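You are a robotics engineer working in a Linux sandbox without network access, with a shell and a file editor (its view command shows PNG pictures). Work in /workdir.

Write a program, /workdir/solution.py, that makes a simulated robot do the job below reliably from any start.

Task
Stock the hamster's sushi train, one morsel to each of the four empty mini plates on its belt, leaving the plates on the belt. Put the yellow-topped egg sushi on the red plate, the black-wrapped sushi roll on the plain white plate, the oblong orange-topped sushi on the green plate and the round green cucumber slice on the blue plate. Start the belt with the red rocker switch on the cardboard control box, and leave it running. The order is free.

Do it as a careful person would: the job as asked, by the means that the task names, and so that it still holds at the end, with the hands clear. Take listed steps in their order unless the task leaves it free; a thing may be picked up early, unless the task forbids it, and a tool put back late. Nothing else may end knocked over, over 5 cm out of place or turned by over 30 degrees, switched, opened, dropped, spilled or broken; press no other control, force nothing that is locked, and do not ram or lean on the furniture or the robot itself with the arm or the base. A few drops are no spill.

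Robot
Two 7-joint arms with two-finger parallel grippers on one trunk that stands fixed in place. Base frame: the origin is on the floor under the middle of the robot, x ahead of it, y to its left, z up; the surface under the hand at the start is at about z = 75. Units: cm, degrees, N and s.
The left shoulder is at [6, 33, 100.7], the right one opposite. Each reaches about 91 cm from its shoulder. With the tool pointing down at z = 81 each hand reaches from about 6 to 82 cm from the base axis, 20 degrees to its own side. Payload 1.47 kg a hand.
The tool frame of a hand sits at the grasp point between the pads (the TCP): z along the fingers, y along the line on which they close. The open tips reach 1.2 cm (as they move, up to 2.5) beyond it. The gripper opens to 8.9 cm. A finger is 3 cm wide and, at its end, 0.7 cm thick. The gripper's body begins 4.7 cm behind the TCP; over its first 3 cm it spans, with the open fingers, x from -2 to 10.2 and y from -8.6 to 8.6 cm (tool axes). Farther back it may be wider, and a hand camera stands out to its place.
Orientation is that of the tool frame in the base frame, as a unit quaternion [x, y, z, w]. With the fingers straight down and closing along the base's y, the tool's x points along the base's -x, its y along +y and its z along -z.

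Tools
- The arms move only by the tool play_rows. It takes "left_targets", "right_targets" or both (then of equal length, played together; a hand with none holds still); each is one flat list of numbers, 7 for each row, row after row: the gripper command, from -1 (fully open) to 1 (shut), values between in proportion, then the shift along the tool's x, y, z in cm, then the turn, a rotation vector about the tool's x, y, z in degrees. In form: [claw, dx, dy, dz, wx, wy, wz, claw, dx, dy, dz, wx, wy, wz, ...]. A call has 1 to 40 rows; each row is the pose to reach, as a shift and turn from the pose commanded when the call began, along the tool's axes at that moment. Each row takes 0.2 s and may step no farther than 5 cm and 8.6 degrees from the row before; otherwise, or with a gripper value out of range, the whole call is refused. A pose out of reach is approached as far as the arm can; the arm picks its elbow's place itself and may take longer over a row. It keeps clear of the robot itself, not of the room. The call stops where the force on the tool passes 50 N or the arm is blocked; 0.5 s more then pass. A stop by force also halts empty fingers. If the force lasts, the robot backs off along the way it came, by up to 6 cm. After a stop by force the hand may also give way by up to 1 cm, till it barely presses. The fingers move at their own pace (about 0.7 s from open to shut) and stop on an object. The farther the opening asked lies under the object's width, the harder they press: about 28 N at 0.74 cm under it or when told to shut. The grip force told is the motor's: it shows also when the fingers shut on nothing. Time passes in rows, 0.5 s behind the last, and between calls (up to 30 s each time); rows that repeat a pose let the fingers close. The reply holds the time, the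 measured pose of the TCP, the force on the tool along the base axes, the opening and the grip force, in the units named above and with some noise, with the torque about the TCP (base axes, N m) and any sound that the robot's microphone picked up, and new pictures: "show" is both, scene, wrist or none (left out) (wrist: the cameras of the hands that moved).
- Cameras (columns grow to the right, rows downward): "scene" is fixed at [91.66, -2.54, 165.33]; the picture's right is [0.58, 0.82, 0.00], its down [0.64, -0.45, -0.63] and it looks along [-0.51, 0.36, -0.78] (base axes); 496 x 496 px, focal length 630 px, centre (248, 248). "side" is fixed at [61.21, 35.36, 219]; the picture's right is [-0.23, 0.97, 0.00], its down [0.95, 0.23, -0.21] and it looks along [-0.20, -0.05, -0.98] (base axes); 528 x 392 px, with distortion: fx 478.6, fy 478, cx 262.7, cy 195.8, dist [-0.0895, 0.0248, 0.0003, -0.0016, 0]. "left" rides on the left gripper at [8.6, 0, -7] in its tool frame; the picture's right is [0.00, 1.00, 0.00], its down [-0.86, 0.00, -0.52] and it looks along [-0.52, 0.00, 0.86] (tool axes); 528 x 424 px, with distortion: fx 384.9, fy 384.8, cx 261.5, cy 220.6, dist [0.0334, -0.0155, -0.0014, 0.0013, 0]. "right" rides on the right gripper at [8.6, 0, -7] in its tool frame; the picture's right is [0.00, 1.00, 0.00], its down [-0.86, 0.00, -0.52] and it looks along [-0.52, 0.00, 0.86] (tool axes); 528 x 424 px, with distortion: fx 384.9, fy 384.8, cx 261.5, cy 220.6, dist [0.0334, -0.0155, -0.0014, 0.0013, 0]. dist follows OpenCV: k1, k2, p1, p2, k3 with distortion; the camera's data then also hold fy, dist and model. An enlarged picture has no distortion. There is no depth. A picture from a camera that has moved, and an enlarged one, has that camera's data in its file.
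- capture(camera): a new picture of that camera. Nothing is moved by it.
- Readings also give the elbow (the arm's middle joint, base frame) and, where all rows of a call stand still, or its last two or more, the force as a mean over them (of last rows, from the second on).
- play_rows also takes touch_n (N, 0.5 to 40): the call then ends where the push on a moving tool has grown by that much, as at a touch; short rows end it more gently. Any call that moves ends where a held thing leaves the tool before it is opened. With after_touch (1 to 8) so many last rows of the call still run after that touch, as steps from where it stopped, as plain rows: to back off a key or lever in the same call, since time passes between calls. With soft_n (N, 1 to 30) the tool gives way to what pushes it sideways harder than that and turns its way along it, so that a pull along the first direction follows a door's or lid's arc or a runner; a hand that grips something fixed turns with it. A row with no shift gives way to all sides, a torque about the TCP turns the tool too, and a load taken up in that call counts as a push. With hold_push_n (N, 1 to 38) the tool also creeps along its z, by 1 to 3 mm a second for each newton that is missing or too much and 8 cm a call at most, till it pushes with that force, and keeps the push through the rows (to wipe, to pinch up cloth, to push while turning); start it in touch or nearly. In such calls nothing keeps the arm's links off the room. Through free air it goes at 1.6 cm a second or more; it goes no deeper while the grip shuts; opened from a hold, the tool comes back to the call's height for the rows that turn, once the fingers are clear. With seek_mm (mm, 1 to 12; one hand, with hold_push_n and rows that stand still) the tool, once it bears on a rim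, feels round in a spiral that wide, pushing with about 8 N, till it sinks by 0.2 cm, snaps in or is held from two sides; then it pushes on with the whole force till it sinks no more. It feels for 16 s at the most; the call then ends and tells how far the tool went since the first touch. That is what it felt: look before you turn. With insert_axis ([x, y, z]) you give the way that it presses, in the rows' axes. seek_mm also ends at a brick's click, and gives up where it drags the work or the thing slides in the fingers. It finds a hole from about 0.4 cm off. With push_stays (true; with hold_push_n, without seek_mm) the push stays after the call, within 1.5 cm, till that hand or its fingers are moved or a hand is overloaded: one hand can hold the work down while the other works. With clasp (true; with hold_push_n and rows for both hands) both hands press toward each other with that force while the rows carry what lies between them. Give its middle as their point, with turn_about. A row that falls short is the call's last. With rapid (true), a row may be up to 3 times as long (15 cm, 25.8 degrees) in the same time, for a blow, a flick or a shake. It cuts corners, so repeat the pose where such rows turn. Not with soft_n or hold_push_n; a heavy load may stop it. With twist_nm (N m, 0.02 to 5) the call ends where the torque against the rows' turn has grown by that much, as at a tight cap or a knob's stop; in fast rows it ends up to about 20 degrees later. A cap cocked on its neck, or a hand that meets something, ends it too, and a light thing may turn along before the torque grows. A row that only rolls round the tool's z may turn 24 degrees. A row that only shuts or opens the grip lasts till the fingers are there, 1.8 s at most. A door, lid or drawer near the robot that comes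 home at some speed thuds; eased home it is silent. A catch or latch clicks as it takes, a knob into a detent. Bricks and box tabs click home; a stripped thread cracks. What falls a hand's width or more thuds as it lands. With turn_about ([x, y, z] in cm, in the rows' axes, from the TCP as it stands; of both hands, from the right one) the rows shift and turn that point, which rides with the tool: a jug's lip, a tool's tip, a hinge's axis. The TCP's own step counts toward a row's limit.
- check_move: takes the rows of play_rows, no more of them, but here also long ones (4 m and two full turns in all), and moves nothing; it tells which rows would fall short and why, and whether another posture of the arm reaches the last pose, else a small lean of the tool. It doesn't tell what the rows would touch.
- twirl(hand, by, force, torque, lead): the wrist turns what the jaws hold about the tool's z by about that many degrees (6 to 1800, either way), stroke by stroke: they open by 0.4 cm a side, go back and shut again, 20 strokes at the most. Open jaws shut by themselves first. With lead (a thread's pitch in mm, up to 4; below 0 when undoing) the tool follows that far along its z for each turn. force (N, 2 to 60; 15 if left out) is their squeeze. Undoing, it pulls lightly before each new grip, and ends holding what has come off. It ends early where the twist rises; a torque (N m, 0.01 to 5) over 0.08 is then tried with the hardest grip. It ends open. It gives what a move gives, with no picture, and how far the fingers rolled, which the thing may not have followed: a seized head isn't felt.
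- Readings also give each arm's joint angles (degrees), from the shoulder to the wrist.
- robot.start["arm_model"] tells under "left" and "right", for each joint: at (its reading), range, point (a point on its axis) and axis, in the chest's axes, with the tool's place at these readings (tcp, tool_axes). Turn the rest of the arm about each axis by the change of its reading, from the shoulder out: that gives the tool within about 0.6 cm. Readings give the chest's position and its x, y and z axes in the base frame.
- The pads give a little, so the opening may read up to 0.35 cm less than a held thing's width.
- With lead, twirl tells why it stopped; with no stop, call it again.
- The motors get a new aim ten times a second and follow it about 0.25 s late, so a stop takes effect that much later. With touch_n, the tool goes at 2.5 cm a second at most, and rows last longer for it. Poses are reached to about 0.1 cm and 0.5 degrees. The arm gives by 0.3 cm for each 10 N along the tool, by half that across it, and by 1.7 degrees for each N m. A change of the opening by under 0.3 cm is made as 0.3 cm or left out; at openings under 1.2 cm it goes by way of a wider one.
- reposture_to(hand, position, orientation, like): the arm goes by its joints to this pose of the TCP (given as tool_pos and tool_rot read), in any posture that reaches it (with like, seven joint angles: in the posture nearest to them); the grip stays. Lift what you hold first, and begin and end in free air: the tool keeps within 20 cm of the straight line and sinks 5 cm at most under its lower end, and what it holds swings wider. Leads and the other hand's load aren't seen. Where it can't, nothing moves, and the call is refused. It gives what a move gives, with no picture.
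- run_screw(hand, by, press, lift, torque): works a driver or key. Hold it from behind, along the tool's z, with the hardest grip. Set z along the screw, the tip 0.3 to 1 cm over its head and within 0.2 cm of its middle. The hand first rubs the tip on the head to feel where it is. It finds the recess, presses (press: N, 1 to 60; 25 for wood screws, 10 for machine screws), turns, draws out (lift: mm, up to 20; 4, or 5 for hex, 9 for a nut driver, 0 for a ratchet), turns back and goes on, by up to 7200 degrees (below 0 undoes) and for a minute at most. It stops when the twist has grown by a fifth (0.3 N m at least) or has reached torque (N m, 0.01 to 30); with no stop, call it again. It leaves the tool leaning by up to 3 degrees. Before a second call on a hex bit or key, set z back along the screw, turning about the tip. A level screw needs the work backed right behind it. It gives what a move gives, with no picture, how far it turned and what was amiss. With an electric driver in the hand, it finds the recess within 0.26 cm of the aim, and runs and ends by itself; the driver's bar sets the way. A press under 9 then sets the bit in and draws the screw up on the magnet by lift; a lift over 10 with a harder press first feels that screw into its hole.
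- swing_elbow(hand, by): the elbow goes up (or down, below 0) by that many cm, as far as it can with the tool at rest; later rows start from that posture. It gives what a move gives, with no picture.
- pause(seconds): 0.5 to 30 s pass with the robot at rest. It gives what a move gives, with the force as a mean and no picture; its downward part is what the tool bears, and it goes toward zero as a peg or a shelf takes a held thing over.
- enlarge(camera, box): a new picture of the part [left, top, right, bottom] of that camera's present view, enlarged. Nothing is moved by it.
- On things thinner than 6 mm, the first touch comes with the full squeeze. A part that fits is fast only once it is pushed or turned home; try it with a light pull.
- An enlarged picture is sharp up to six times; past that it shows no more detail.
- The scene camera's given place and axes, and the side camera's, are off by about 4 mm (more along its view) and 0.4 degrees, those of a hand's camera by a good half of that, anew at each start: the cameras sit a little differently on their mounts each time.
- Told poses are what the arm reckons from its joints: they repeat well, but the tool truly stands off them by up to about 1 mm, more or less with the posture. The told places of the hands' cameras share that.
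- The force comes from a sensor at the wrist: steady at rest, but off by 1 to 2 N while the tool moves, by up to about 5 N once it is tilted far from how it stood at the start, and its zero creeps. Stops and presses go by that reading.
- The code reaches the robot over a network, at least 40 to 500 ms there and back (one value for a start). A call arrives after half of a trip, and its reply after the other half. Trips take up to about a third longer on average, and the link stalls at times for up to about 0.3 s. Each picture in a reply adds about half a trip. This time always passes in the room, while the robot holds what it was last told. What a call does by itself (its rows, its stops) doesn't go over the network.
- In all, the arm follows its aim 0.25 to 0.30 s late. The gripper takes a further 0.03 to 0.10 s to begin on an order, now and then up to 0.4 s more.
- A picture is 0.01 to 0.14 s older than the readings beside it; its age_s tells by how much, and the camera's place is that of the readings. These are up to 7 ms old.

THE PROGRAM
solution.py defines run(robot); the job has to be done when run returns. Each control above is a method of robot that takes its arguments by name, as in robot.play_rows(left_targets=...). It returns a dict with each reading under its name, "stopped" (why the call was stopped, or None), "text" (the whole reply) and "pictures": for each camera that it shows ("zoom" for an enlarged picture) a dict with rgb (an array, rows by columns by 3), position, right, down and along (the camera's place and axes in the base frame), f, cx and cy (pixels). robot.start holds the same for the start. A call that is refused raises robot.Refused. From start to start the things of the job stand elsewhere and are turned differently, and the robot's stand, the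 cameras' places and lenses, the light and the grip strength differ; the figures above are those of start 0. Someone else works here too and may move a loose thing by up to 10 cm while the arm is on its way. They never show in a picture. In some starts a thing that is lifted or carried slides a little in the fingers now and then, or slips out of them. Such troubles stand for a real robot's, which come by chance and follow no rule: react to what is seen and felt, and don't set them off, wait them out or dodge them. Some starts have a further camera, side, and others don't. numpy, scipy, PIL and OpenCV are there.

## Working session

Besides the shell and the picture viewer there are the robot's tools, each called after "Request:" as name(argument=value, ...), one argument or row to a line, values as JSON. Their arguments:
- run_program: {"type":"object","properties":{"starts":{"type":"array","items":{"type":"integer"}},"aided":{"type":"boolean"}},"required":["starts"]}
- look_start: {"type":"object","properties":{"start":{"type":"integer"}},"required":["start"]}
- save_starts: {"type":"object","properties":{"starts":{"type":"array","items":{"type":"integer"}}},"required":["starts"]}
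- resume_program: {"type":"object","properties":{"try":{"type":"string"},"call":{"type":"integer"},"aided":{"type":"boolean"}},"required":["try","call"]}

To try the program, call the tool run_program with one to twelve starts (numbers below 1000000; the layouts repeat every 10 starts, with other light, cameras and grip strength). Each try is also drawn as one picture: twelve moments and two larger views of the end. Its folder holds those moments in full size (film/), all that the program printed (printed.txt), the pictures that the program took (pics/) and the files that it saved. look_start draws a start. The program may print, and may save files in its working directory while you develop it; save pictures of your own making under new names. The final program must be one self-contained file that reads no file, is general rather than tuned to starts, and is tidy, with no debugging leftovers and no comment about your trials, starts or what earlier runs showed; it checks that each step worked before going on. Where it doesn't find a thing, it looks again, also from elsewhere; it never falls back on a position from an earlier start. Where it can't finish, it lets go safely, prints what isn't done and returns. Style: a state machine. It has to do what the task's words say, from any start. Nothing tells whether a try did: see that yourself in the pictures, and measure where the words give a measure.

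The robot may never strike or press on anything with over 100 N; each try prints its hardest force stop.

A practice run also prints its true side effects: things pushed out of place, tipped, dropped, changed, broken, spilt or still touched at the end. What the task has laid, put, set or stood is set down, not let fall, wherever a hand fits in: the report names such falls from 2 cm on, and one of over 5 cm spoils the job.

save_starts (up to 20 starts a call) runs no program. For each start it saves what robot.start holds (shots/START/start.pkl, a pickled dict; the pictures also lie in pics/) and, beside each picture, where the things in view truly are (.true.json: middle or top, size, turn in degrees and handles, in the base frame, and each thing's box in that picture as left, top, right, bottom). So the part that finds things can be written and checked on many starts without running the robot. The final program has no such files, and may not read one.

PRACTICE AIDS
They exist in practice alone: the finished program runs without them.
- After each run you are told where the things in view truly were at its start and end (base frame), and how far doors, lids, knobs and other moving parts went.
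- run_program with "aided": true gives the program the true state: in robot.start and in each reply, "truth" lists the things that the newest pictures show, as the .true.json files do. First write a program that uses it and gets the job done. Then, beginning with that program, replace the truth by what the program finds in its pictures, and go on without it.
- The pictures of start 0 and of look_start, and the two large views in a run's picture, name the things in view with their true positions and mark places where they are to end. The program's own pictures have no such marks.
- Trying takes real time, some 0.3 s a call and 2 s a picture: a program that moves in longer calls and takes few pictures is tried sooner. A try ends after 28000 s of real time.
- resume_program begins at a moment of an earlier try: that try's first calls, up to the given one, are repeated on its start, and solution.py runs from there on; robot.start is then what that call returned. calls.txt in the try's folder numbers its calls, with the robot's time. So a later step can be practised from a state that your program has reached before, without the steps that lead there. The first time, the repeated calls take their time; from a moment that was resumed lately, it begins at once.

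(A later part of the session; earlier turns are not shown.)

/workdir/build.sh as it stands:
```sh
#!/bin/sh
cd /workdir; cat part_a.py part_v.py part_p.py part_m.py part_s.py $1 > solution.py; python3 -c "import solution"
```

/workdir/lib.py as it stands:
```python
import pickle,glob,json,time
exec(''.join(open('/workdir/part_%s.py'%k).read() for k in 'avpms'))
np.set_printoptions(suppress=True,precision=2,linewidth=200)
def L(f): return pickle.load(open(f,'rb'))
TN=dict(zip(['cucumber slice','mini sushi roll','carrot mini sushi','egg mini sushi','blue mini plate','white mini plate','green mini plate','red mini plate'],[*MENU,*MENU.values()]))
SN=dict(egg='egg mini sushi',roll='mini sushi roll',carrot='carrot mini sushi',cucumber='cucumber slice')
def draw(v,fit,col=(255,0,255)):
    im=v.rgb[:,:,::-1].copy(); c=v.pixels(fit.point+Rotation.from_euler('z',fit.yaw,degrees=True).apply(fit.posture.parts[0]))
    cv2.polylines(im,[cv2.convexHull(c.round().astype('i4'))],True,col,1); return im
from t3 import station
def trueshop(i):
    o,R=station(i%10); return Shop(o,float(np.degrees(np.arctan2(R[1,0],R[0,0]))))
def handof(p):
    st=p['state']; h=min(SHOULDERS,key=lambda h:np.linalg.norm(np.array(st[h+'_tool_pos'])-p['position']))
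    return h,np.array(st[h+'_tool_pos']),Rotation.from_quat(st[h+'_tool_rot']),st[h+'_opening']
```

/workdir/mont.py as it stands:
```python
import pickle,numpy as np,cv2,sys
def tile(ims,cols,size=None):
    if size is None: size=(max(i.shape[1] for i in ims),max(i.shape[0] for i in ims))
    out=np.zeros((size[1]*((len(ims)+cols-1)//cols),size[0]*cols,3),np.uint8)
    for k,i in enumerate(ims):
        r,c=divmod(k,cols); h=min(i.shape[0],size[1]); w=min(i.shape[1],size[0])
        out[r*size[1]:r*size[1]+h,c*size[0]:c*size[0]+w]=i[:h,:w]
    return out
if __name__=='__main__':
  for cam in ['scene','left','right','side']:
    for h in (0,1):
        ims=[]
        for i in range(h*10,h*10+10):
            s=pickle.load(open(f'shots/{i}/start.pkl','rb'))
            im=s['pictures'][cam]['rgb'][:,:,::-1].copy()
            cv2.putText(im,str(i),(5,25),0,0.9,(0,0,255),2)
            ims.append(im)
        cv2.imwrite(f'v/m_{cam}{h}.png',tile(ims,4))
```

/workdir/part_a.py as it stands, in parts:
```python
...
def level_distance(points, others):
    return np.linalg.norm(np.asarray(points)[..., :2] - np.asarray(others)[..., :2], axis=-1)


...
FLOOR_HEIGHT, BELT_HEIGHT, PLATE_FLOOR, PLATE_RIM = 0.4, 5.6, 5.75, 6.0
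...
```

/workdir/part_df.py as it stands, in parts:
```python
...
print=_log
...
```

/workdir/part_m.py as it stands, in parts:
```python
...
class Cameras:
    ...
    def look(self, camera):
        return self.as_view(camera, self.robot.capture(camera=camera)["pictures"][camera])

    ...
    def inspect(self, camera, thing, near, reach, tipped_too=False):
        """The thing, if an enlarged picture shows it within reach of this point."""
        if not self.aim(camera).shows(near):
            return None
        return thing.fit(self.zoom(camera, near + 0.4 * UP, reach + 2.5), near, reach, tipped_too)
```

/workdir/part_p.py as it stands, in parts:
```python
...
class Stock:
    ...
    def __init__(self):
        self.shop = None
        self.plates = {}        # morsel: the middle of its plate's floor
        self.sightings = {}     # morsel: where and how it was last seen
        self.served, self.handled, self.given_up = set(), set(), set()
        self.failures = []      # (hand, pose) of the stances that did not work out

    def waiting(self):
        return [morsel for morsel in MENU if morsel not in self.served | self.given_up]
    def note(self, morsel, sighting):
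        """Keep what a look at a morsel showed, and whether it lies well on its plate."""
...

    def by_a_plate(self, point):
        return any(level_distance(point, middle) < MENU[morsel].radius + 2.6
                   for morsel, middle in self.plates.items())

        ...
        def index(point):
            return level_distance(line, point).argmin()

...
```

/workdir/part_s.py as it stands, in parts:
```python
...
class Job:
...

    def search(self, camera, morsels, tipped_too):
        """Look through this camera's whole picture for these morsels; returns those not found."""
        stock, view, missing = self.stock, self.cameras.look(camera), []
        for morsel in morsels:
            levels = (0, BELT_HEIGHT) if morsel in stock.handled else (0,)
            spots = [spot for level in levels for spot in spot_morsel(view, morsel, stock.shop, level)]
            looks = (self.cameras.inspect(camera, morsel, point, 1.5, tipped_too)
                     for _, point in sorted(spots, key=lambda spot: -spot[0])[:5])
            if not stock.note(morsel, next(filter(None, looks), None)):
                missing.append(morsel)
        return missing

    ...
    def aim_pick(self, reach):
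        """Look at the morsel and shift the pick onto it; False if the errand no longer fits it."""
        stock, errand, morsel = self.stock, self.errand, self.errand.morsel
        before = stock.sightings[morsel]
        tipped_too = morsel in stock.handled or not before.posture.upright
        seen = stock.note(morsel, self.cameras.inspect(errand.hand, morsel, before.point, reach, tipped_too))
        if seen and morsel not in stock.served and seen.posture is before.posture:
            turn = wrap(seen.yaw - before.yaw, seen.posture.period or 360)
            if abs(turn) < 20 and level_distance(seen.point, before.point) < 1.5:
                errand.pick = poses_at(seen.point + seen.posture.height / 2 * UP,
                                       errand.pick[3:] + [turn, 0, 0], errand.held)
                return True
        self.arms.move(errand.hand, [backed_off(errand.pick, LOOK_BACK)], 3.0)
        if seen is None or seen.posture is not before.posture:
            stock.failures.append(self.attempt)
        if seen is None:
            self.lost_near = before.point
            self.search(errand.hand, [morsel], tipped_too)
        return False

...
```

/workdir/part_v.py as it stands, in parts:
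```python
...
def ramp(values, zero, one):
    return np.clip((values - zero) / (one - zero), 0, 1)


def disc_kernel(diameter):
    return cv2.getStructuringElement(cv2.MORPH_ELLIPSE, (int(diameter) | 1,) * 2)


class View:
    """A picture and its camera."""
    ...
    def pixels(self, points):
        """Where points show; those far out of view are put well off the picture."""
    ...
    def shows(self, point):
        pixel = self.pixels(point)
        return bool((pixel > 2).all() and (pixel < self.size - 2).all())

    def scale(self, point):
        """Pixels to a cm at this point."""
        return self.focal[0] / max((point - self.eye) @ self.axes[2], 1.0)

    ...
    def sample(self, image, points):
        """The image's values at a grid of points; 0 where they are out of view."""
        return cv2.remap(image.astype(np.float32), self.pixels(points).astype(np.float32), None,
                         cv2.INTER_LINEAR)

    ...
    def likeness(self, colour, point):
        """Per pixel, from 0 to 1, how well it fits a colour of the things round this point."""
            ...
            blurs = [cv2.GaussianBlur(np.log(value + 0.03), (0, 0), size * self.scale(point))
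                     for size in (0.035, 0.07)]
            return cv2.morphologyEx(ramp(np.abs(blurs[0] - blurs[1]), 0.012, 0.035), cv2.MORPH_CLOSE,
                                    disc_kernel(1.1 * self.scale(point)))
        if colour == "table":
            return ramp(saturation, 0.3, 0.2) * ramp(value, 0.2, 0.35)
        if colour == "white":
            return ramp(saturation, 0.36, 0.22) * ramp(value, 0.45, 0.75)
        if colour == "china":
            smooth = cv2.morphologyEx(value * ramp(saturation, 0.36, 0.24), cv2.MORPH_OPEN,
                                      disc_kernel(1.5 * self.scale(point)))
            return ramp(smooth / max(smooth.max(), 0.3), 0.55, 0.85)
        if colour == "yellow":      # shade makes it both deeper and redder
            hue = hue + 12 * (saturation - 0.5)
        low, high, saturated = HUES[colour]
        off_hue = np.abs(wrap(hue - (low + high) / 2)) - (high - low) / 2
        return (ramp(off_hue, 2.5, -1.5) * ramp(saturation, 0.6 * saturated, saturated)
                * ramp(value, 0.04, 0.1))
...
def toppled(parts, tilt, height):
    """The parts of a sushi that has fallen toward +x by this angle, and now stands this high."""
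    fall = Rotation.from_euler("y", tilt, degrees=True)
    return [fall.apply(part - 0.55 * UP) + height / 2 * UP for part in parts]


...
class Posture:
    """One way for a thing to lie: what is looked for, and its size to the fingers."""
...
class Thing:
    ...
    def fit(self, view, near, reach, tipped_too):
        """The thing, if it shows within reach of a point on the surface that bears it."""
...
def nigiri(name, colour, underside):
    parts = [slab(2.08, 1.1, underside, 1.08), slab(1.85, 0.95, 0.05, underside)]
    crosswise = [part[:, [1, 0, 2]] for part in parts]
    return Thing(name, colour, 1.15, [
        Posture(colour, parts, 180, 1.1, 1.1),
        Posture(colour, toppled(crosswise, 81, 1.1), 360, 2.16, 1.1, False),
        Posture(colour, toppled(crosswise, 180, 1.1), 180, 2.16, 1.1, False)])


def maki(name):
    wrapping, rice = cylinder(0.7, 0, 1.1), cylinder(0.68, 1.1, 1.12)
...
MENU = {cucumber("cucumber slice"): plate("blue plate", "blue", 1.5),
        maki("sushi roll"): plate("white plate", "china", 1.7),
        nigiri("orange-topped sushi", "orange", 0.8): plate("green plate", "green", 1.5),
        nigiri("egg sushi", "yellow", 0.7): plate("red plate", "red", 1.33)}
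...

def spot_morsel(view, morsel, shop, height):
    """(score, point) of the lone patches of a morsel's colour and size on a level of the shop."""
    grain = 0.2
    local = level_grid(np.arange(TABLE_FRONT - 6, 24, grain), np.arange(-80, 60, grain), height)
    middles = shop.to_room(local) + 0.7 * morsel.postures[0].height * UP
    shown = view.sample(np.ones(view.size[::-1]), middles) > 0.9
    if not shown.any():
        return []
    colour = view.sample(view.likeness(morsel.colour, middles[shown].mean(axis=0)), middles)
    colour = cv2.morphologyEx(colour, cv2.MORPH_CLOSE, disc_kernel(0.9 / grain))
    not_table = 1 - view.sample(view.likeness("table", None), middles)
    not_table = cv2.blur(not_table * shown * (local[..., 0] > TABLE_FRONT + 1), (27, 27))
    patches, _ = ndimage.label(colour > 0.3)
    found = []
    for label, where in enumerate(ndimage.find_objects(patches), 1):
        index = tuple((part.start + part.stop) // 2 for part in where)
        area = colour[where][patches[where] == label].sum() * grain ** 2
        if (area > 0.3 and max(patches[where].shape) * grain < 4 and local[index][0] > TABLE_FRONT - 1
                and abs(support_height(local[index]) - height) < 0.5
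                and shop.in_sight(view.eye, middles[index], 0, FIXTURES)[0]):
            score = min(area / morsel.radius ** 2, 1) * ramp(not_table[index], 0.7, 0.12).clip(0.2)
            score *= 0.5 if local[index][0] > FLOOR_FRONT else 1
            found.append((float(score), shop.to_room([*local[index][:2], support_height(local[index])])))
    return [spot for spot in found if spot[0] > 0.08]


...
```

Request:
run_program(
  starts=[10,12,17],
  aided=true,
)

```text
start 10: the program ran to its end; ended at 911 s after 577 calls; force stops 1, the hardest at 50 N; side effects: nigiri egg tipped; nigiri egg was dropped, not set down; roll was dropped, not set down; picture: runs/024_start10/film.png
truly, at the start (base frame, cm): egg mini sushi middle [39.6, 50.0, 75.5], turned -78.0 degrees; red mini plate middle [64.7, 42.1, 80.8], turned -82.0 degrees; mini sushi roll middle [32.6, 47.1, 75.5], turned 54.0 degrees; white mini plate middle [64.8, 48.5, 80.8], turned -90.0 degrees; carrot mini sushi middle [46.4, 59.9, 75.5], turned -41.0 degrees; green mini plate middle [65.0, 53.0, 80.8], turned -90.0 degrees; cucumber slice middle [26.6, 5.0, 75.2], turned 130.0 degrees; blue mini plate middle [70.4, 37.1, 80.8], turned -167.0 degrees; belt switch middle [56.2, 21.8, 79.8], turned to -11.0 degrees (shut -11.0, open 11.0); direction lever middle [55.5, 11.0, 81.4], turned to -24.0 degrees (shut -24.0, open 24.0); lantern switch middle [56.2, 7.0, 79.8], turned to -11.0 degrees (shut -11.0, open 11.0); speed dial middle [56.2, 16.3, 80.2], turned to 0.0 degrees (shut -120.0, open 120.0); cardboard mini stool middle [58.6, 55.4, 77.0], turned -88.0 degrees; lap reset button middle [61.4, 8.4, 81.4], slid to -0.0 (shut 0.0, open 0.2); dried chicken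 shred middle [64.7, 56.6, 80.9], turned -42.0 degrees; chequered mini plate middle [64.7, 56.6, 80.8], turned -70.0 degrees
truly, at the end (base frame, cm): 
truly, parts that move: belt switch turns from -11 (shut) to 11 (open) degrees: -11 at the start, -11 to -11 on the way, -11 at the end; direction lever turns from -24 (shut) to 24 (open) degrees: -24 at the start, -24 to -24 on the way, -24 at the end; lantern switch turns from -11 (shut) to 11 (open) degrees: -11 at the start, -11 to -11 on the way, -11 at the end; speed dial turns from -120 (shut) to 120 (open) degrees: 0 at the start, 0 to 0 on the way, 0 at the end; lap reset button slides from 0 (shut) to 2 (open) mm: -0 at the start, -0 to -0 on the way, -0 at the end

start 12: the program ran to its end; ended at 458 s after 339 calls; force stops 0; side effects: nigiri egg tipped; nigiri egg was dropped, not set down; picture: runs/024_start12/film.png
truly, at the start (base frame, cm): egg mini sushi middle [51.8, 14.4, 75.5], turned -123.0 degrees; red mini plate middle [74.7, 32.1, 80.8], turned -82.0 degrees; mini sushi roll middle [37.9, 35.0, 75.5], turned -83.0 degrees; white mini plate middle [74.8, 38.5, 80.8], turned -90.0 degrees; carrot mini sushi middle [35.6, 26.0, 75.5], turned 81.0 degrees; green mini plate middle [75.0, 43.0, 80.8], turned -90.0 degrees; cucumber slice middle [53.7, 8.1, 75.2], turned -127.0 degrees; blue mini plate middle [78.8, 27.2, 80.8], turned -90.0 degrees; belt switch middle [66.2, 11.8, 79.8], turned to -11.0 degrees (shut -11.0, open 11.0); direction lever middle [65.4, 1.0, 81.4], turned to -24.0 degrees (shut -24.0, open 24.0); speed dial middle [66.2, 6.3, 80.2], turned to 0.0 degrees (shut -120.0, open 120.0); lantern switch middle [66.2, -3.0, 79.8],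 turned to -11.0 degrees (shut -11.0, open 11.0); lap reset button middle [71.4, -1.6, 81.4], slid to -0.0 (shut 0.0, open 0.2); water dish middle [65.0, -12.0, 76.5], turned -90.0 degrees; cardboard mini stool middle [68.6, 45.4, 77.0], turned -88.0 degrees; dried chicken shred middle [74.7, 46.6, 80.9], turned -42.0 degrees
truly, at the end (base frame, cm): egg mini sushi middle [69.3, 31.0, 76.1], turned 25.0 degrees; red mini plate middle [78.3, 27.5, 80.8], turned -34.0 degrees; mini sushi roll middle [75.0, 32.4, 81.3], turned -43.0 degrees; white mini plate middle [74.8, 32.3, 80.8], turned -88.0 degrees; carrot mini sushi middle [74.8, 36.7, 81.4], turned -179.0 degrees; green mini plate middle [75.0, 36.8, 80.8], turned -89.0 degrees; cucumber slice middle [84.2, 29.2, 81.1], turned -67.0 degrees; blue mini plate middle [84.2, 29.2, 80.8], turned -20.0 degrees; belt switch middle [66.2, 11.8, 79.8], turned to 11.0 degrees (shut -11.0, open 11.0)
truly, parts that move: belt switch turns from -11 (shut) to 11 (open) degrees: -11 at the start, -11 to 11 on the way, 11 at the end; direction lever turns from -24 (shut) to 24 (open) degrees: -24 at the start, -24 to -24 on the way, -24 at the end; speed dial turns from -120 (shut) to 120 (open) degrees: 0 at the start, 0 to 0 on the way, 0 at the end; lantern switch turns from -11 (shut) to 11 (open) degrees: -11 at the start, -11 to -11 on the way, -11 at the end; lap reset button slides from 0 (shut) to 2 (open) mm: -0 at the start, -0 to -0 on the way, -0 at the end; tongs arm turns from 0 (shut) to 8 (open) degrees: -0 at the start, -0 to -0 on the way, -0 at the end

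start 17: the program ran to its end; ended at 237 s after 208 calls; force stops 0; side effects: nigiri egg was dropped, not set down; picture: runs/024_start17/film.png
truly, at the start (base frame, cm): egg mini sushi middle [43.9, -2.8, 75.5], turned -63.0 degrees; red mini plate middle [69.7, 27.1, 80.8], turned -82.0 degrees; mini sushi roll middle [38.9, 15.0, 75.5], turned 53.0 degrees; white mini plate middle [69.8, 33.5, 80.8], turned -90.0 degrees; carrot mini sushi middle [44.5, 51.5, 75.5], turned -18.0 degrees; green mini plate middle [70.0, 38.0, 80.8], turned -90.0 degrees; cucumber slice middle [44.3, 23.8, 75.2], turned -67.0 degrees; blue mini plate middle [73.8, 22.2, 80.8], turned -90.0 degrees; belt switch middle [61.2, 6.8, 79.8], turned to -11.0 degrees (shut -11.0, open 11.0); direction lever middle [60.4, -4.0, 81.4], turned to -24.0 degrees (shut -24.0, open 24.0); speed dial middle [61.2, 1.3, 80.2], turned to 0.0 degrees (shut -120.0, open 120.0); lantern switch middle [61.2, -8.0, 79.8], turned to -11.0 degrees (shut -11.0, open 11.0); lap reset button middle [66.4, -6.6, 81.4], slid to -0.0 (shut 0.0, open 0.2); water dish middle [60.0, -17.0, 76.5], turned -90.0 degrees; cardboard mini stool middle [63.6, 40.4, 77.0], turned -88.0 degrees; broccoli floret middle [63.7, 59.5, 76.6], turned -98.0 degrees
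truly, at the end (base frame, cm): egg mini sushi middle [73.1, 22.2, 81.4], turned 56.0 degrees; red mini plate middle [73.1, 22.2, 80.8], turned -15.0 degrees; mini sushi roll middle [69.9, 27.4, 81.3], turned 140.0 degrees; white mini plate middle [69.8, 27.4, 80.8], turned -89.0 degrees; carrot mini sushi middle [69.9, 31.8, 81.4], turned 31.0 degrees; green mini plate middle [70.0, 31.8, 80.8], turned -89.0 degrees; cucumber slice middle [79.2, 24.2, 81.1], turned 63.0 degrees; blue mini plate middle [79.2, 24.2, 80.8], turned -20.0 degrees; belt switch middle [61.2, 6.8, 79.8], turned to 11.0 degrees (shut -11.0, open 11.0)
truly, parts that move: belt switch turns from -11 (shut) to 11 (open) degrees: -11 at the start, -11 to 11 on the way, 11 at the end; direction lever turns from -24 (shut) to 24 (open) degrees: -24 at the start, -24 to -24 on the way, -24 at the end; speed dial turns from -120 (shut) to 120 (open) degrees: 0 at the start, 0 to 0 on the way, 0 at the end; lantern switch turns from -11 (shut) to 11 (open) degrees: -11 at the start, -11 to -11 on the way, -11 at the end; lap reset button slides from 0 (shut) to 2 (open) mm: -0 at the start, -0 to -0 on the way, -0 at the end
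```

```bash
cd /workdir && grep -v -E '^       (grip|feel)' runs/024_start10/log.txt | cut -c1-190 | awk '/FAULT drop/{f=1} f' | grep -v "None near" | head -150
```

```text
   FAULT drop at [-12.35  -1.35   9.32]
   TRUTH [{'centre': [57.6, 48.6, 76.1], 'yaw': 51.0, 'tilt': 0, 'foot_top_z': [75.6, 76.7]}]
Setback in carry: injected
  115 recover -> PLAN 
  115 plan -> FIND_MORSELS 
       #35 left sushi roll 0.62 TIPPED [77.48 45.34 80.6 ] yaw 185 d [-0.48  1.04]
  136 find_morsels -> PLAN 
  136 plan -> APPROACH sushi roll left pick [78. 45. 83.  5. 10.  0.] place [ 45.  66.  78. -30.  10.   0.] plate False cost 9.8
  146 approach -> PLAN 
  146 plan -> FIND_MORSELS 
       #48 left sushi roll 0.61 TIPPED [77.47 45.32 80.6 ] yaw 185 d [-0.7   0.82]
  176 find_morsels -> PLAN 
  176 plan -> APPROACH sushi roll left pick [78. 45. 83.  5. 10.  0.] place [ 45.  66.  78. -30.  10.   0.] plate False cost 13.8
  187 approach -> PLAN 
  187 plan -> FIND_MORSELS 
       #60 left sushi roll 0.62 TIPPED [77.45 45.35 80.6 ] yaw 185 d [-0.52  0.85]
  218 find_morsels -> PLAN 
  218 plan -> APPROACH sushi roll left pick [78. 45. 83.  5. 10.  0.] place [ 45.  66.  78. -30.  10.   0.] plate False cost 17.8
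  228 approach -> PLAN 
  228 plan -> FIND_MORSELS 
       #72 left sushi roll 0.62 TIPPED [77.47 45.32 80.6 ] yaw 185 d [-0.5   0.83]
  257 find_morsels -> PLAN 
  257 plan -> APPROACH sushi roll left pick [78. 45. 83.  5. 10.  0.] place [ 45.  66.  78. -30.  10.   0.] plate False cost 21.8
  266 approach -> PLAN 
  266 plan -> FIND_MORSELS 
       #86 left sushi roll 0.61 TIPPED [77.48 45.35 80.6 ] yaw 185 d [-0.49  1.05]
  296 find_morsels -> PLAN 
  296 plan -> APPROACH sushi roll left pick [78. 45. 83.  5. 10.  0.] place [ 45.  66.  78. -30.  10.   0.] plate False cost 25.8
  306 approach -> PLAN 
  306 plan -> FIND_MORSELS 
       #100 left sushi roll 0.62 TIPPED [77.49 45.33 80.6 ] yaw 185 d [-0.47  1.03]
  337 find_morsels -> PLAN 
  337 plan -> APPROACH sushi roll left pick [78. 45. 83.  5. 10.  0.] place [ 45.  66.  78. -30.  10.   0.] plate False cost 29.7
  347 approach -> PLAN 
  347 plan -> FIND_MORSELS 
       #114 left sushi roll 0.62 TIPPED [77.5  45.34 80.6 ] yaw 185 d [-0.67  0.84]
  371 find_morsels -> PLAN 
  371 plan -> APPROACH sushi roll left pick [78. 45. 83.  5. 10.  0.] place [ 45.  66.  78. -30.  10.   0.] plate False cost 33.7
  382 approach -> PLAN 
  382 plan -> FIND_MORSELS 
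       #126 left sushi roll 0.61 TIPPED [77.48 45.35 80.6 ] yaw 185 d [-0.48  0.85]
  412 find_morsels -> PLAN 
  412 plan -> APPROACH sushi roll left pick [78. 45. 83.  5. 10.  0.] place [ 45.  66.  78. -30.  10.   0.] plate False cost 37.8
  422 approach -> PLAN 
  422 plan -> FIND_MORSELS 
       #141 left sushi roll 0.62 TIPPED [77.49 45.34 80.6 ] yaw 185 d [-0.48  1.04]
  448 find_morsels -> PLAN 
  448 plan -> APPROACH sushi roll left pick [78. 45. 83.  5. 10.  0.] place [ 45.  66.  78. -30.  10.   0.] plate False cost 41.8
  458 approach -> PLAN 
  458 plan -> FIND_MORSELS 
       #156 left sushi roll 0.61 TIPPED [77.46 45.32 80.6 ] yaw 185 d [-0.5   0.82]
  481 find_morsels -> PLAN 
  481 plan -> APPROACH orange-topped sushi left pick [ 46.  60.  78. -43.   0.   0.] place [65. 53. 84. 30.  0.  0.] plate True cost 4.0
       #157 left orange-topped sushi 0.87 [46.53 59.88 75.  ] yaw 138 d [ 0.64 -0.38]
       #158 left orange-topped sushi 0.91 [46.57 59.83 75.  ] yaw 138 d [ 0.03 -0.05]
  499 approach -> GRIP 
  515 grip -> CARRY 
       #160 left green plate 0.80 [65.06 53.01 80.75] yaw 0 d [ 0.01 -0.04]
  520 carry -> SET_DOWN 1.03 1.1 [-12.  34. -10.  81.   6.  66.   8.]
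  529 set_down -> CHECK_PLACE 
   TRUTH [{'centre': [64.9, 52.9, 81.4], 'yaw': 31.0, 'tilt': 3, 'foot_top_z': [80.8, 81.9]}]
       #161 left orange-topped sushi 0.83 [64.96 52.96 80.75] yaw 30 d [-0.1  -0.05]
  529 check_place -> PLAN 
  529 plan -> APPROACH egg sushi left pick [ 39.  50.  78. -80.  10.   0.] place [65. 43. 84. 20. 10.  0.] plate True cost 1.7
       #162 left egg sushi 0.91 [39.7  49.93 75.  ] yaw 100 d [ 0.68 -0.38]
       #163 left egg sushi 0.91 [39.7  49.91 75.  ] yaw 100 d [ 0.   -0.01]
  548 approach -> GRIP 
  564 grip -> CARRY 
   FAULT drop at [-5.79 -8.09 15.72]
   TRUTH []
Setback in carry: injected
  579 recover -> REVIEW 
       #167 left orange-topped sushi 0.88 [64.97 52.97 80.75] yaw 28 d [-0.09 -0.03]
       #169 left cucumber slice 0.76 [70.35 37.07 80.75] yaw 0 d [-0.  0.]
  603 review -> PLAN 
  603 plan -> FIND_MORSELS 
  863 find_morsels -> PLAN 
  863 plan -> PRESS_SWITCH 
       #209 left belt switch 0.78 [56.09 21.7  79.95] yaw 2 d [-0.25 -0.13]
  888 press_switch -> CHECK_BELT 
  905 check_belt -> WITHDRAW 
  911 withdraw -> DONE 
Not done: the sushi roll is not on the white plate; the egg sushi is not on the red plate
```

```bash
cd /workdir && grep -v -E '^       (grip|feel)' runs/024_start12/log.txt | cut -c1-190 | awk '/FAULT drop/{f++} f>1' | head -70
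```

```text
   FAULT drop at [-5.76 -7.98 15.7 ]
   TRUTH [{'centre': [69.3, 31.0, 76.1], 'yaw': 25.0, 'tilt': 180, 'foot_top_z': [75.6, 76.7]}]
Setback in carry: injected
  186 recover -> REVIEW 
       #39 left cucumber slice None near [78.79 27.27 80.75]
       #40 left sushi roll 0.64 [74.93 38.67 80.75] yaw 0 d [0.12 0.05]
       #41 left orange-topped sushi 0.90 [74.75 43.03 80.75] yaw -2 d [-0.22 -0.01]
       #42 left egg sushi None near [74.7  32.25 80.75]
       #43 left cucumber slice 0.80 [78.61 27.22 80.75] yaw 0 d [-0.17 -0.05]
       #44 left egg sushi None near [74.7  32.25 80.75]
       #45 left egg sushi None near [74.7  32.25 80.75]
  205 review -> PLAN 
  205 plan -> FIND_MORSELS 
       #48 side egg sushi None near [75.28 43.07 80.6 ]
       #55 left egg sushi None near [60.3  76.28 75.  ]
       #60 side egg sushi None near [75.28 43.07 80.6 ]
       #67 left egg sushi None near [59.9  75.88 75.  ]
       #72 side egg sushi None near [75.28 43.07 80.6 ]
  417 find_morsels -> PLAN 
  417 plan -> PRESS_SWITCH 
       #81 left belt switch 0.82 [66.1  11.71 79.95] yaw 2 d [-0.06 -0.17]
  439 press_switch -> CHECK_BELT 
  453 check_belt -> WITHDRAW 
  458 withdraw -> DONE 
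Not done: the egg sushi is not on the red plate
```

```bash
cd /workdir && tail -12 runs/024_start10/log.txt | cut -c1-200; tail -32 runs/024_start10/calls.txt | cut -c1-260; ls runs/024_start10 | tail -12; cat t18.py; cat t15.py
```

```text
       #188 side egg sushi None near [64.74 52.86 80.6 ]
       #192 left egg sushi None near [49.93 56.41 75.  ]
       #200 side egg sushi None near [64.74 52.86 80.6 ]
  863 find_morsels -> PLAN 
  863 plan -> PRESS_SWITCH 
       #209 left belt switch 0.78 [56.09 21.7  79.95] yaw 2 d [-0.25 -0.13]
       feel 2.0 True above goal 0.66 [0.0, 0.1, 1.8]
       feel 16 True above goal 2.45 [-0.3, 1.1, 2.7]
  888 press_switch -> CHECK_BELT 
  905 check_belt -> WITHDRAW 
  911 withdraw -> DONE 
Not done: the sushi roll is not on the white plate; the egg sushi is not on the red plate
546 849.5 s check_move
547 852.6 s play_rows
548 852.9 s capture
549 853.6 s check_move
550 856.7 s play_rows
551 859.9 s reposture_to
552 860.1 s check_move
553 863.4 s play_rows
554 863.7 s capture
555 865.8 s play_rows
556 866.1 s check_move
557 869.2 s play_rows
558 872.8 s reposture_to
559 873.0 s check_move
560 877.3 s play_rows
561 877.7 s enlarge
562 879.6 s play_rows
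563 882.0 s play_rows
564 885.4 s play_rows
565 886.6 s play_rows
566 888.1 s play_rows
567 889.8 s play_rows
568 890.2 s check_move
569 894.6 s play_rows
570 897.0 s reposture_to
571 899.4 s play_rows
572 899.8 s capture
573 902.4 s pause
574 902.7 s capture
575 905.2 s pause
576 907.7 s play_rows
577 910.6 s reposture_to
207_left.pkl
208_left.pkl
209_left.pkl
210_left.pkl
211_left.pkl
calls.txt
film
film.png
log.txt
pics
printed.txt
solution.py
import sys,pickle,glob,numpy as np,cv2
from PIL import Image
ims=[]
for a in sys.argv[1:]:
    run,n=a.split('#'); f=glob.glob(f'runs/{run[:3]}_start{run[3:]}/{int(n):03d}_*.pkl')[0]
    p=pickle.load(open(f,'rb')); im=cv2.resize(p['rgb'],None,fx=330/p['rgb'].shape[0],fy=330/p['rgb'].shape[0],interpolation=cv2.INTER_AREA)
    im=np.ascontiguousarray(im); cv2.putText(im,a,(4,14),0,0.5,(255,0,0),1); 
    o=np.zeros((330,412,3),np.uint8); o[:,:min(412,im.shape[1])]=im[:,:412]; ims.append(o)
while len(ims)%3: ims.append(ims[0]*0)
Image.fromarray(np.vstack([np.hstack(ims[i:i+3]) for i in range(0,len(ims),3)])).save('v/a.png')
from t13 import *
from mont import tile
import sys
a=[];b=[]
for spec in sys.argv[1:]:
    run,n=spec.split('#'); run=glob.glob(f'runs/{run[:3]}_start{run[3:]}')[0][5:]
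    n,cam,name,sc,P=[e for e in entries(run) if e[0]==int(n)][0]
    th=[t for t in [*MENU,*MENU.values(),SWITCH] if t.name==name][0]
    v=View(L(f'runs/{run}/{n:03d}_{cam}.pkl')); f=fit_posture(v,th.postures[0],P,1.5)[0]
    c=v.pixels(f.point); r=int(2.6*v.scale(P)); cut=lambda im:cv2.resize(cv2.getRectSubPix(im,(2*r,2*r),tuple(c)),(210,210),interpolation=cv2.INTER_AREA)
    a.append(cut(draw(v,f))); b.append(cut(cv2.cvtColor((v.likeness(th.postures[0].colour,P)*255).astype('u1'),cv2.COLOR_GRAY2BGR)))
    cv2.putText(a[-1],'%s %.2f'%(spec,f.score),(3,14),0,0.45,(255,0,255),1)
rows=[]
for i in range(0,len(a),6): pad=[a[0]*0]*(6-len(a[i:i+6])); rows+=a[i:i+6]+pad+b[i:i+6]+pad
cv2.imwrite('v/a.png',tile(rows,6))
```

View /workdir/runs/024_start10/film.png

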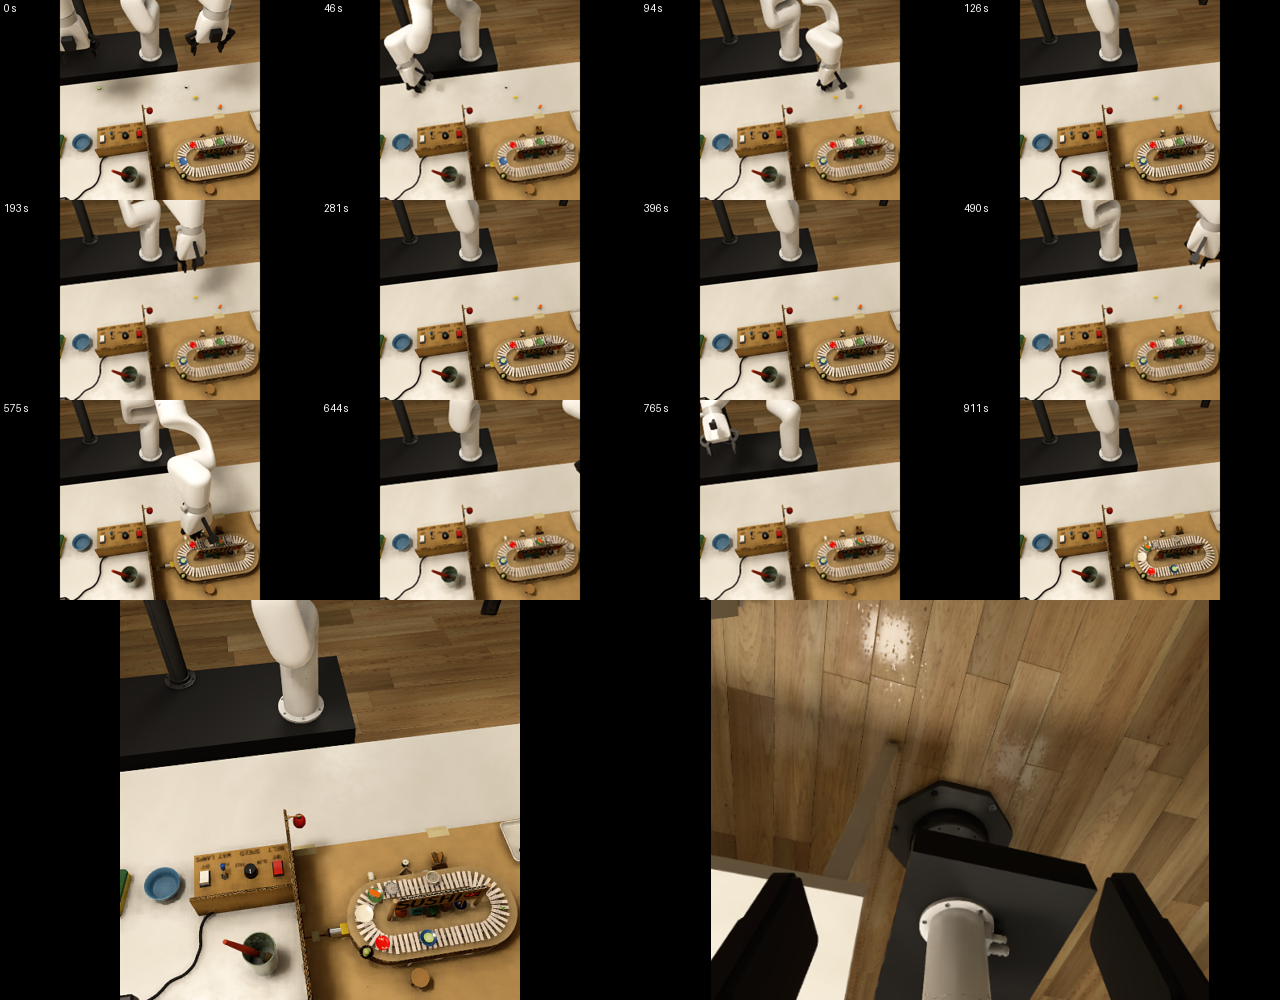

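```bash
cd /workdir && ls runs/024_start10/*.pkl | sed -n 22,40p; grep -n -A22 "FAULT drop at \[-12" runs/024_start10/log.txt | cut -c1-150; grep -h "feel 16" runs/01[138]*/log.txt runs/02[234]*/log.txt | awk '{print $6,$7,$8,$9}' | tr '\n' ';'
```

```text
runs/024_start10/022_left.pkl
runs/024_start10/023_left.pkl
runs/024_start10/024_left.pkl
runs/024_start10/025_left.pkl
runs/024_start10/026_left.pkl
runs/024_start10/027_scene.pkl
runs/024_start10/028_scene.pkl
runs/024_start10/029_side.pkl
runs/024_start10/030_side.pkl
runs/024_start10/031_side.pkl
runs/024_start10/032_side.pkl
runs/024_start10/033_left.pkl
runs/024_start10/034_left.pkl
runs/024_start10/035_left.pkl
runs/024_start10/036_left.pkl
runs/024_start10/037_left.pkl
runs/024_start10/038_scene.pkl
runs/024_start10/039_scene.pkl
runs/024_start10/040_side.pkl
37:   FAULT drop at [-12.35  -1.35   9.32]
38-   TRUTH [{'centre': [57.6, 48.6, 76.1], 'yaw': 51.0, 'tilt': 0, 'foot_top_z': [75.6, 76.7]}]
39-Setback in carry: injected
40-       feel 10 False above goal 0.01 [-0.1, -0.2, -0.2]
41-       #22 left sushi roll None near [40.95 50.59 75.  ]
42-       #23 left sushi roll None near [64.54 51.06 80.6 ]
43-       #24 left sushi roll None near [64.37 41.06 80.6 ]
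44-       #25 left sushi roll None near [63.73 54.66 80.6 ]
45-       #26 left sushi roll None near [64.76 45.06 80.6 ]
46-  115 recover -> PLAN 
47-  115 plan -> FIND_MORSELS 
48-       #28 scene sushi roll None near [64.98 39.26 80.6 ]
49-       #30 side sushi roll None near [69.19 36.87 80.6 ]
50-       #31 side sushi roll None near [91.77 43.94 75.4 ]
51-       #32 side sushi roll None near [77.97 43.7  80.6 ]
52-       #34 left sushi roll None near [44.41 28.2  75.  ]
53-       #35 left sushi roll 0.62 TIPPED [77.48 45.34 80.6 ] yaw 185 d [-0.48  1.04]
54-  136 find_morsels -> PLAN 
55-  136 plan -> APPROACH sushi roll left pick [78. 45. 83.  5. 10.  0.] place [ 45.  66.  78. -30.  10.   0.] plate False cost 9.8
56-       #36 left sushi roll None near [77.48 45.34 80.6 ]
57-  146 approach -> PLAN 
58-  146 plan -> FIND_MORSELS 
59-       #39 scene sushi roll None near [64.98 39.26 80.6 ]
2.42 [-0.4, 0.0, 1.5];2.37 [0.4, 0.7, 3.3];2.33 [0.9, -0.4, 3.0];2.37 [-0.3, 0.5, 2.7];2.38 [0.9, 0.9, 3.7];2.36 [4.6, 0.2, 1.2];2.37 [0.4, 0.2, 2.3];2.36 [0.9, 0.3, 2.5];2.38 [-1.0, 0.4, 3.9];2.37 [-1.7, -0.1, 4.0];2.37 [-1.7, 0.5, 4.0];2.38 [-1.9, 0.7, 3.9];2.39 [-1.5, 0.5, 3.9];2.32 [-1.9, 0.0, 2.6];2.32 [-1.1, -0.7, 3.1];2.35 [0.2, -0.2, 2.7];2.33 [0.5, -1.1, 2.8];2.35 [-1.4, 0.4, 3.0];2.36 [-1.3, 0.0, 4.1];2.38 [-2.1, 0.0, 4.1];2.35 [-1.6, 0.3, 3.9];2.40 [-0.9, -0.3, 3.7];2.41 [0.6, 0.7, 3.2];2.32 [-1.4, 0.0, 2.6];2.32 [-0.9, -0.2, 3.0];2.31 [0.3, -0.4, 3.3];2.34 [-1.4, 0.4, 3.0];2.33 [-0.9, 1.0, 2.9];2.45 [-0.3, 1.1, 2.7];2.38 [2.4, 0.0, 3.6];2.33 [-0.4, 1.0, 3.0];
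```

```bash
cd /workdir && cat > t29.py <<'EOF'
# mark a true point in all whole pictures of a run from a number on
from lib import *
import sys
from mont import tile
run,lo,hi=sys.argv[1],int(sys.argv[2]),int(sys.argv[3]); P=np.array(eval(sys.argv[4]),float); ims=[]
for f in sorted(glob.glob(f'runs/{run}/*.pkl')):
    n=int(f.split('/')[-1][:3])
    if not lo<=n<=hi: continue
    v=View(L(f))
    if v.focal[0]>700 or not v.shows(P): continue
    c=v.pixels(P); r=int(7*v.scale(P)); im=cv2.resize(cv2.getRectSubPix(v.rgb[:,:,::-1].copy(),(2*r,2*r),tuple(c)),(260,260),interpolation=cv2.INTER_CUBIC)
    cv2.circle(im,(130,130),30,(255,0,255),1); cv2.putText(im,f.split('/')[-1][:-4],(3,14),0,0.5,(255,0,255),1); ims.append(im)
ims=ims[:10]
while len(ims)%5: ims.append(ims[0]*0)
cv2.imwrite(sys.argv[5],tile(ims,5))
EOF
python3 t29.py 024_start10 21 48 "[57.6,48.6,76.1]" v/a.png; python3 t29.py 024_start12 36 60 "[69.3,31.0,76.1]" v/b.png; python3 -c "
import cv2,numpy as np
cv2.imwrite('v/a.png',np.vstack([cv2.imread('v/a.png'),cv2.imread('v/b.png')]))"
```

```text
(no output)
```

View /workdir/v/a.png

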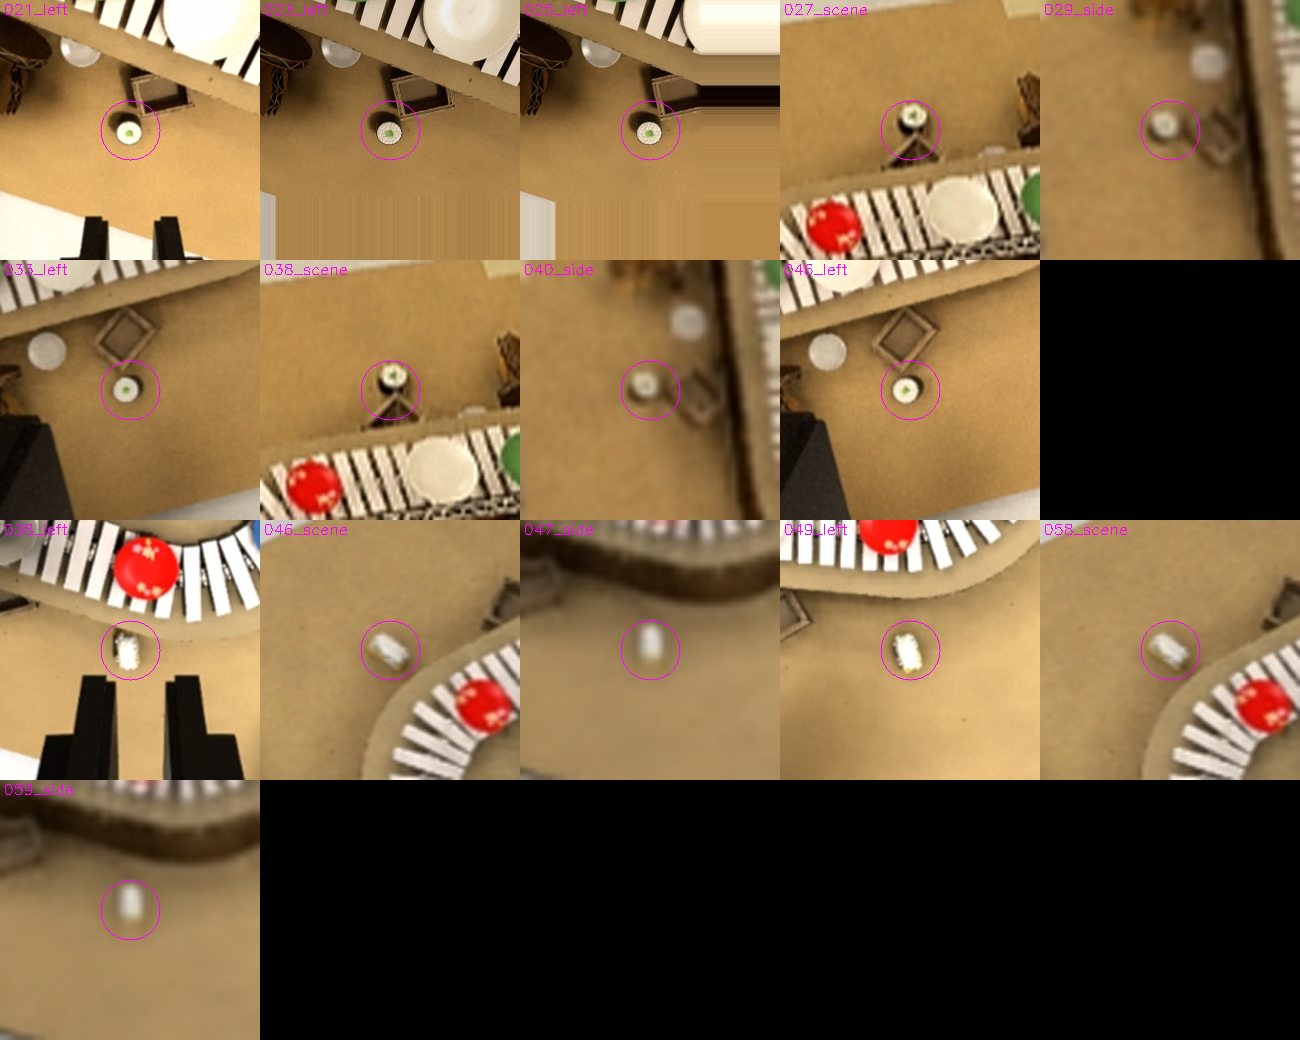

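```bash
cd /workdir && cat > ed.py <<'EOF'
def sub(path, old, new):
    s=open(path).read(); assert s.count(old)==1,(path,old,s.count(old)); open(path,'w').write(s.replace(old,new))
EOF
python3 - <<'EOF'
from ed import sub
sub('part_v.py','''        if colour == "china":
''','''        if colour == "rice":        # white that lies alone on something darker
            white = self.likeness("white", point)
            return white * ramp(cv2.blur(white, (int(3.5 * self.scale(point)) | 1,) * 2), 0.36, 0.24)
        if colour == "china":
''')
sub('part_v.py','''    crosswise = [part[:, [1, 0, 2]] for part in parts]
    return Thing(name, colour, 1.15, [
        Posture(colour, parts, 180, 1.1, 1.1),
        Posture(colour, toppled(crosswise, 81, 1.1), 360, 2.16, 1.1, False),
        Posture(colour, toppled(crosswise, 180, 1.1), 180, 2.16, 1.1, False)])
''','''    crosswise = [part[:, [1, 0, 2]] for part in parts]
    upturned = toppled(crosswise, 180, 1.1)
    return Thing(name, colour, 1.15, [
        Posture(colour, parts, 180, 1.1, 1.1),
        Posture(colour, toppled(crosswise, 81, 1.1), 360, 2.16, 1.1, False),
        Posture(colour, upturned, 180, 2.16, 1.1, False),
        Posture("rice", upturned[::-1], 180, 2.16, 1.1, False, sure=0.65)])
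''')
sub('part_v.py','''def spot_morsel(view, morsel, shop, height):
    """(score, point) of the lone patches of a morsel's colour and size on a level of the shop."""
''','''def spot_morsel(view, morsel, shop, colour, height):
    """(score, point) of the lone patches of a colour, as large as a morsel, on a level of the shop."""
''')
sub('part_v.py','''    colour = view.sample(view.likeness(morsel.colour, middles[shown].mean(axis=0)), middles)
    colour = cv2.morphologyEx(colour, cv2.MORPH_CLOSE, disc_kernel(0.9 / grain))
''','''    cover = view.sample(view.likeness(colour, middles[shown].mean(axis=0)), middles)
    cover = cv2.morphologyEx(cover, cv2.MORPH_CLOSE, disc_kernel(0.9 / grain))
''')
sub('part_v.py','ndimage.label(colour > 0.3)','ndimage.label(cover > 0.3)')
sub('part_v.py','area = colour[where]','area = cover[where]')
sub('part_s.py','''    def search(self, camera, morsels, tipped_too):
        """Look through this camera's whole picture for these morsels; returns those not found."""
        stock, view, missing = self.stock, self.cameras.look(camera), []
        for morsel in morsels:
            levels = (0, BELT_HEIGHT) if morsel in stock.handled else (0,)
            spots = [spot for level in levels for spot in spot_morsel(view, morsel, stock.shop, level)]
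            looks = (self.cameras.inspect(camera, morsel, point, 1.5, tipped_too)
                     for _, point in sorted(spots, key=lambda spot: -spot[0])[:5])
            if not stock.note(morsel, next(filter(None, looks), None)):
''','''    def likely_spots(self, view, morsel):
        """Where a picture may show a morsel, best first. One that was handled may have fallen."""
        stock, cues = self.stock, [(morsel.colour, 0)]
        fallen = morsel in stock.handled
        if fallen:
            cues += [(morsel.colour, BELT_HEIGHT), ("rice", 0)]
        spots = [(score + fallen * ramp(level_distance(point, self.lost_near), 25, 0) if fallen else score, point)
                 for cue in cues for score, point in spot_morsel(view, morsel, stock.shop, *cue)]
        return [point for _, point in sorted(spots, key=lambda spot: -spot[0])]

    def search(self, camera, morsels, tipped_too):
        """Look through this camera's whole picture for these morsels; returns those not found."""
        stock, view, missing = self.stock, self.cameras.look(camera), []
        for morsel in morsels:
            looks = (self.cameras.inspect(camera, morsel, point, 1.5, tipped_too)
                     for point in self.likely_spots(view, morsel)[:5])
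            credible = (seen for seen in looks if seen and not stock.refuted(morsel, seen.point))
            if not stock.note(morsel, next(credible, None)):
''')
sub('part_s.py','''        spots = [(score + fallen * ramp(level_distance(point, self.lost_near), 25, 0) if fallen else score, point)
                 for cue in cues for score, point in spot_morsel(view, morsel, stock.shop, *cue)]
''','''        spots = [spot for cue in cues for spot in spot_morsel(view, morsel, stock.shop, *cue)]
        if fallen:
            spots = [(score - level_distance(point, self.lost_near) / 40, point) for score, point in spots]
''')
sub('part_s.py','''            self.lost_near = before.point
            self.search(''','''            stock.misses.append((morsel, before.point))
            self.lost_near = before.point
            self.search(''')
sub('part_p.py','''        self.failures = []      # (hand, pose) of the stances that did not work out
''','''        self.failures = []      # (hand, pose) of the stances that did not work out
        self.misses = []        # (morsel, point) of the close looks that did not find it there
''')
sub('part_p.py','''    def by_a_plate(self, point):''','''    def refuted(self, morsel, point):
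        """Whether close looks have failed again and again to find this morsel at this point."""
        return sum(missed is morsel and level_distance(point, at) < 1 for missed, at in self.misses) >= 3

    def by_a_plate(self, point):''')
EOF
./build.sh part_df.py; cat > t30.py <<'EOF'
from lib import *
import sys
def go(run,lo,hi,mi,P,S,lost):
  m=list(MENU)[mi]
  for f in sorted(glob.glob(f'runs/{run}/*.pkl')):
    n=int(f.split('/')[-1][:3])
    if not lo<=n<=hi: continue
    v=View(L(f))
    if v.focal[0]>700 or not v.shows(P): continue
    sp=[(s-level_distance(p,lost)/40,p,c) for c in [(m.colour,0),(m.colour,BELT_HEIGHT),('rice',0)] for s,p in spot_morsel(v,m,S,*c)]
    sp.sort(key=lambda s:-s[0]); r=[(i,round(float(s),2),c[0]) for i,(s,p,c) in enumerate(sp) if level_distance(p,P)<1.5]
    ft=m.fit(v,P,1.5,True)
    print(f[-14:],len(sp),r,ft and (round(ft.score,2),m.postures.index(ft.posture),ft.point,ft.yaw))
go('024_start10',21,48,1,np.array([57.6,48.6,75.4]),trueshop(10),np.array([57.6,48.6]))
go('024_start12',36,60,3,np.array([69.3,31,75.4]),trueshop(12),np.array([74.2,32]))
EOF
python3 t30.py
```

```text
0/021_left.pkl 7 [(2, 0.09, 'rice')] None
0/023_left.pkl 6 [(3, 0.1, 'rice')] (0.55, 0, array([57.6, 48.6, 75.4]), np.float64(0.0))
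0/025_left.pkl 6 [(2, 0.1, 'rice')] (0.55, 0, array([57.6, 48.6, 75.4]), np.float64(0.0))
/027_scene.pkl 3 [(0, 0.07, 'rice')] None
0/029_side.pkl 4 [(0, 0.09, 'rice')] None
0/033_left.pkl 9 [(0, 0.09, 'rice')] None
0/037_left.pkl 0 [] (0.62, 1, array([59.6, 47.4, 75.4]), np.float64(57.5))
/038_scene.pkl 2 [(0, 0.07, 'rice')] None
0/040_side.pkl 5 [(0, 0.09, 'rice')] None
0/046_left.pkl 9 [(0, 0.09, 'rice')] None
2/038_left.pkl 2 [(0, -0.03, 'rice')] None
/046_scene.pkl 2 [(0, -0.03, 'rice')] (0.82, 3, array([69.3, 31. , 75.4]), np.float64(110.0))
2/047_side.pkl 3 [(0, -0.0, 'rice')] (0.82, 3, array([69.8, 31.2, 75.4]), np.float64(120.0))
2/049_left.pkl 2 [(0, -0.02, 'rice')] (0.74, 3, array([69.2, 31.1, 75.4]), np.float64(110.0))
/058_scene.pkl 2 [(0, -0.03, 'rice')] (0.8, 3, array([69.3, 31. , 75.4]), np.float64(110.0))
2/059_side.pkl 3 [(0, -0.0, 'rice')] (0.82, 3, array([69.8, 31.2, 75.4]), np.float64(120.0))
```

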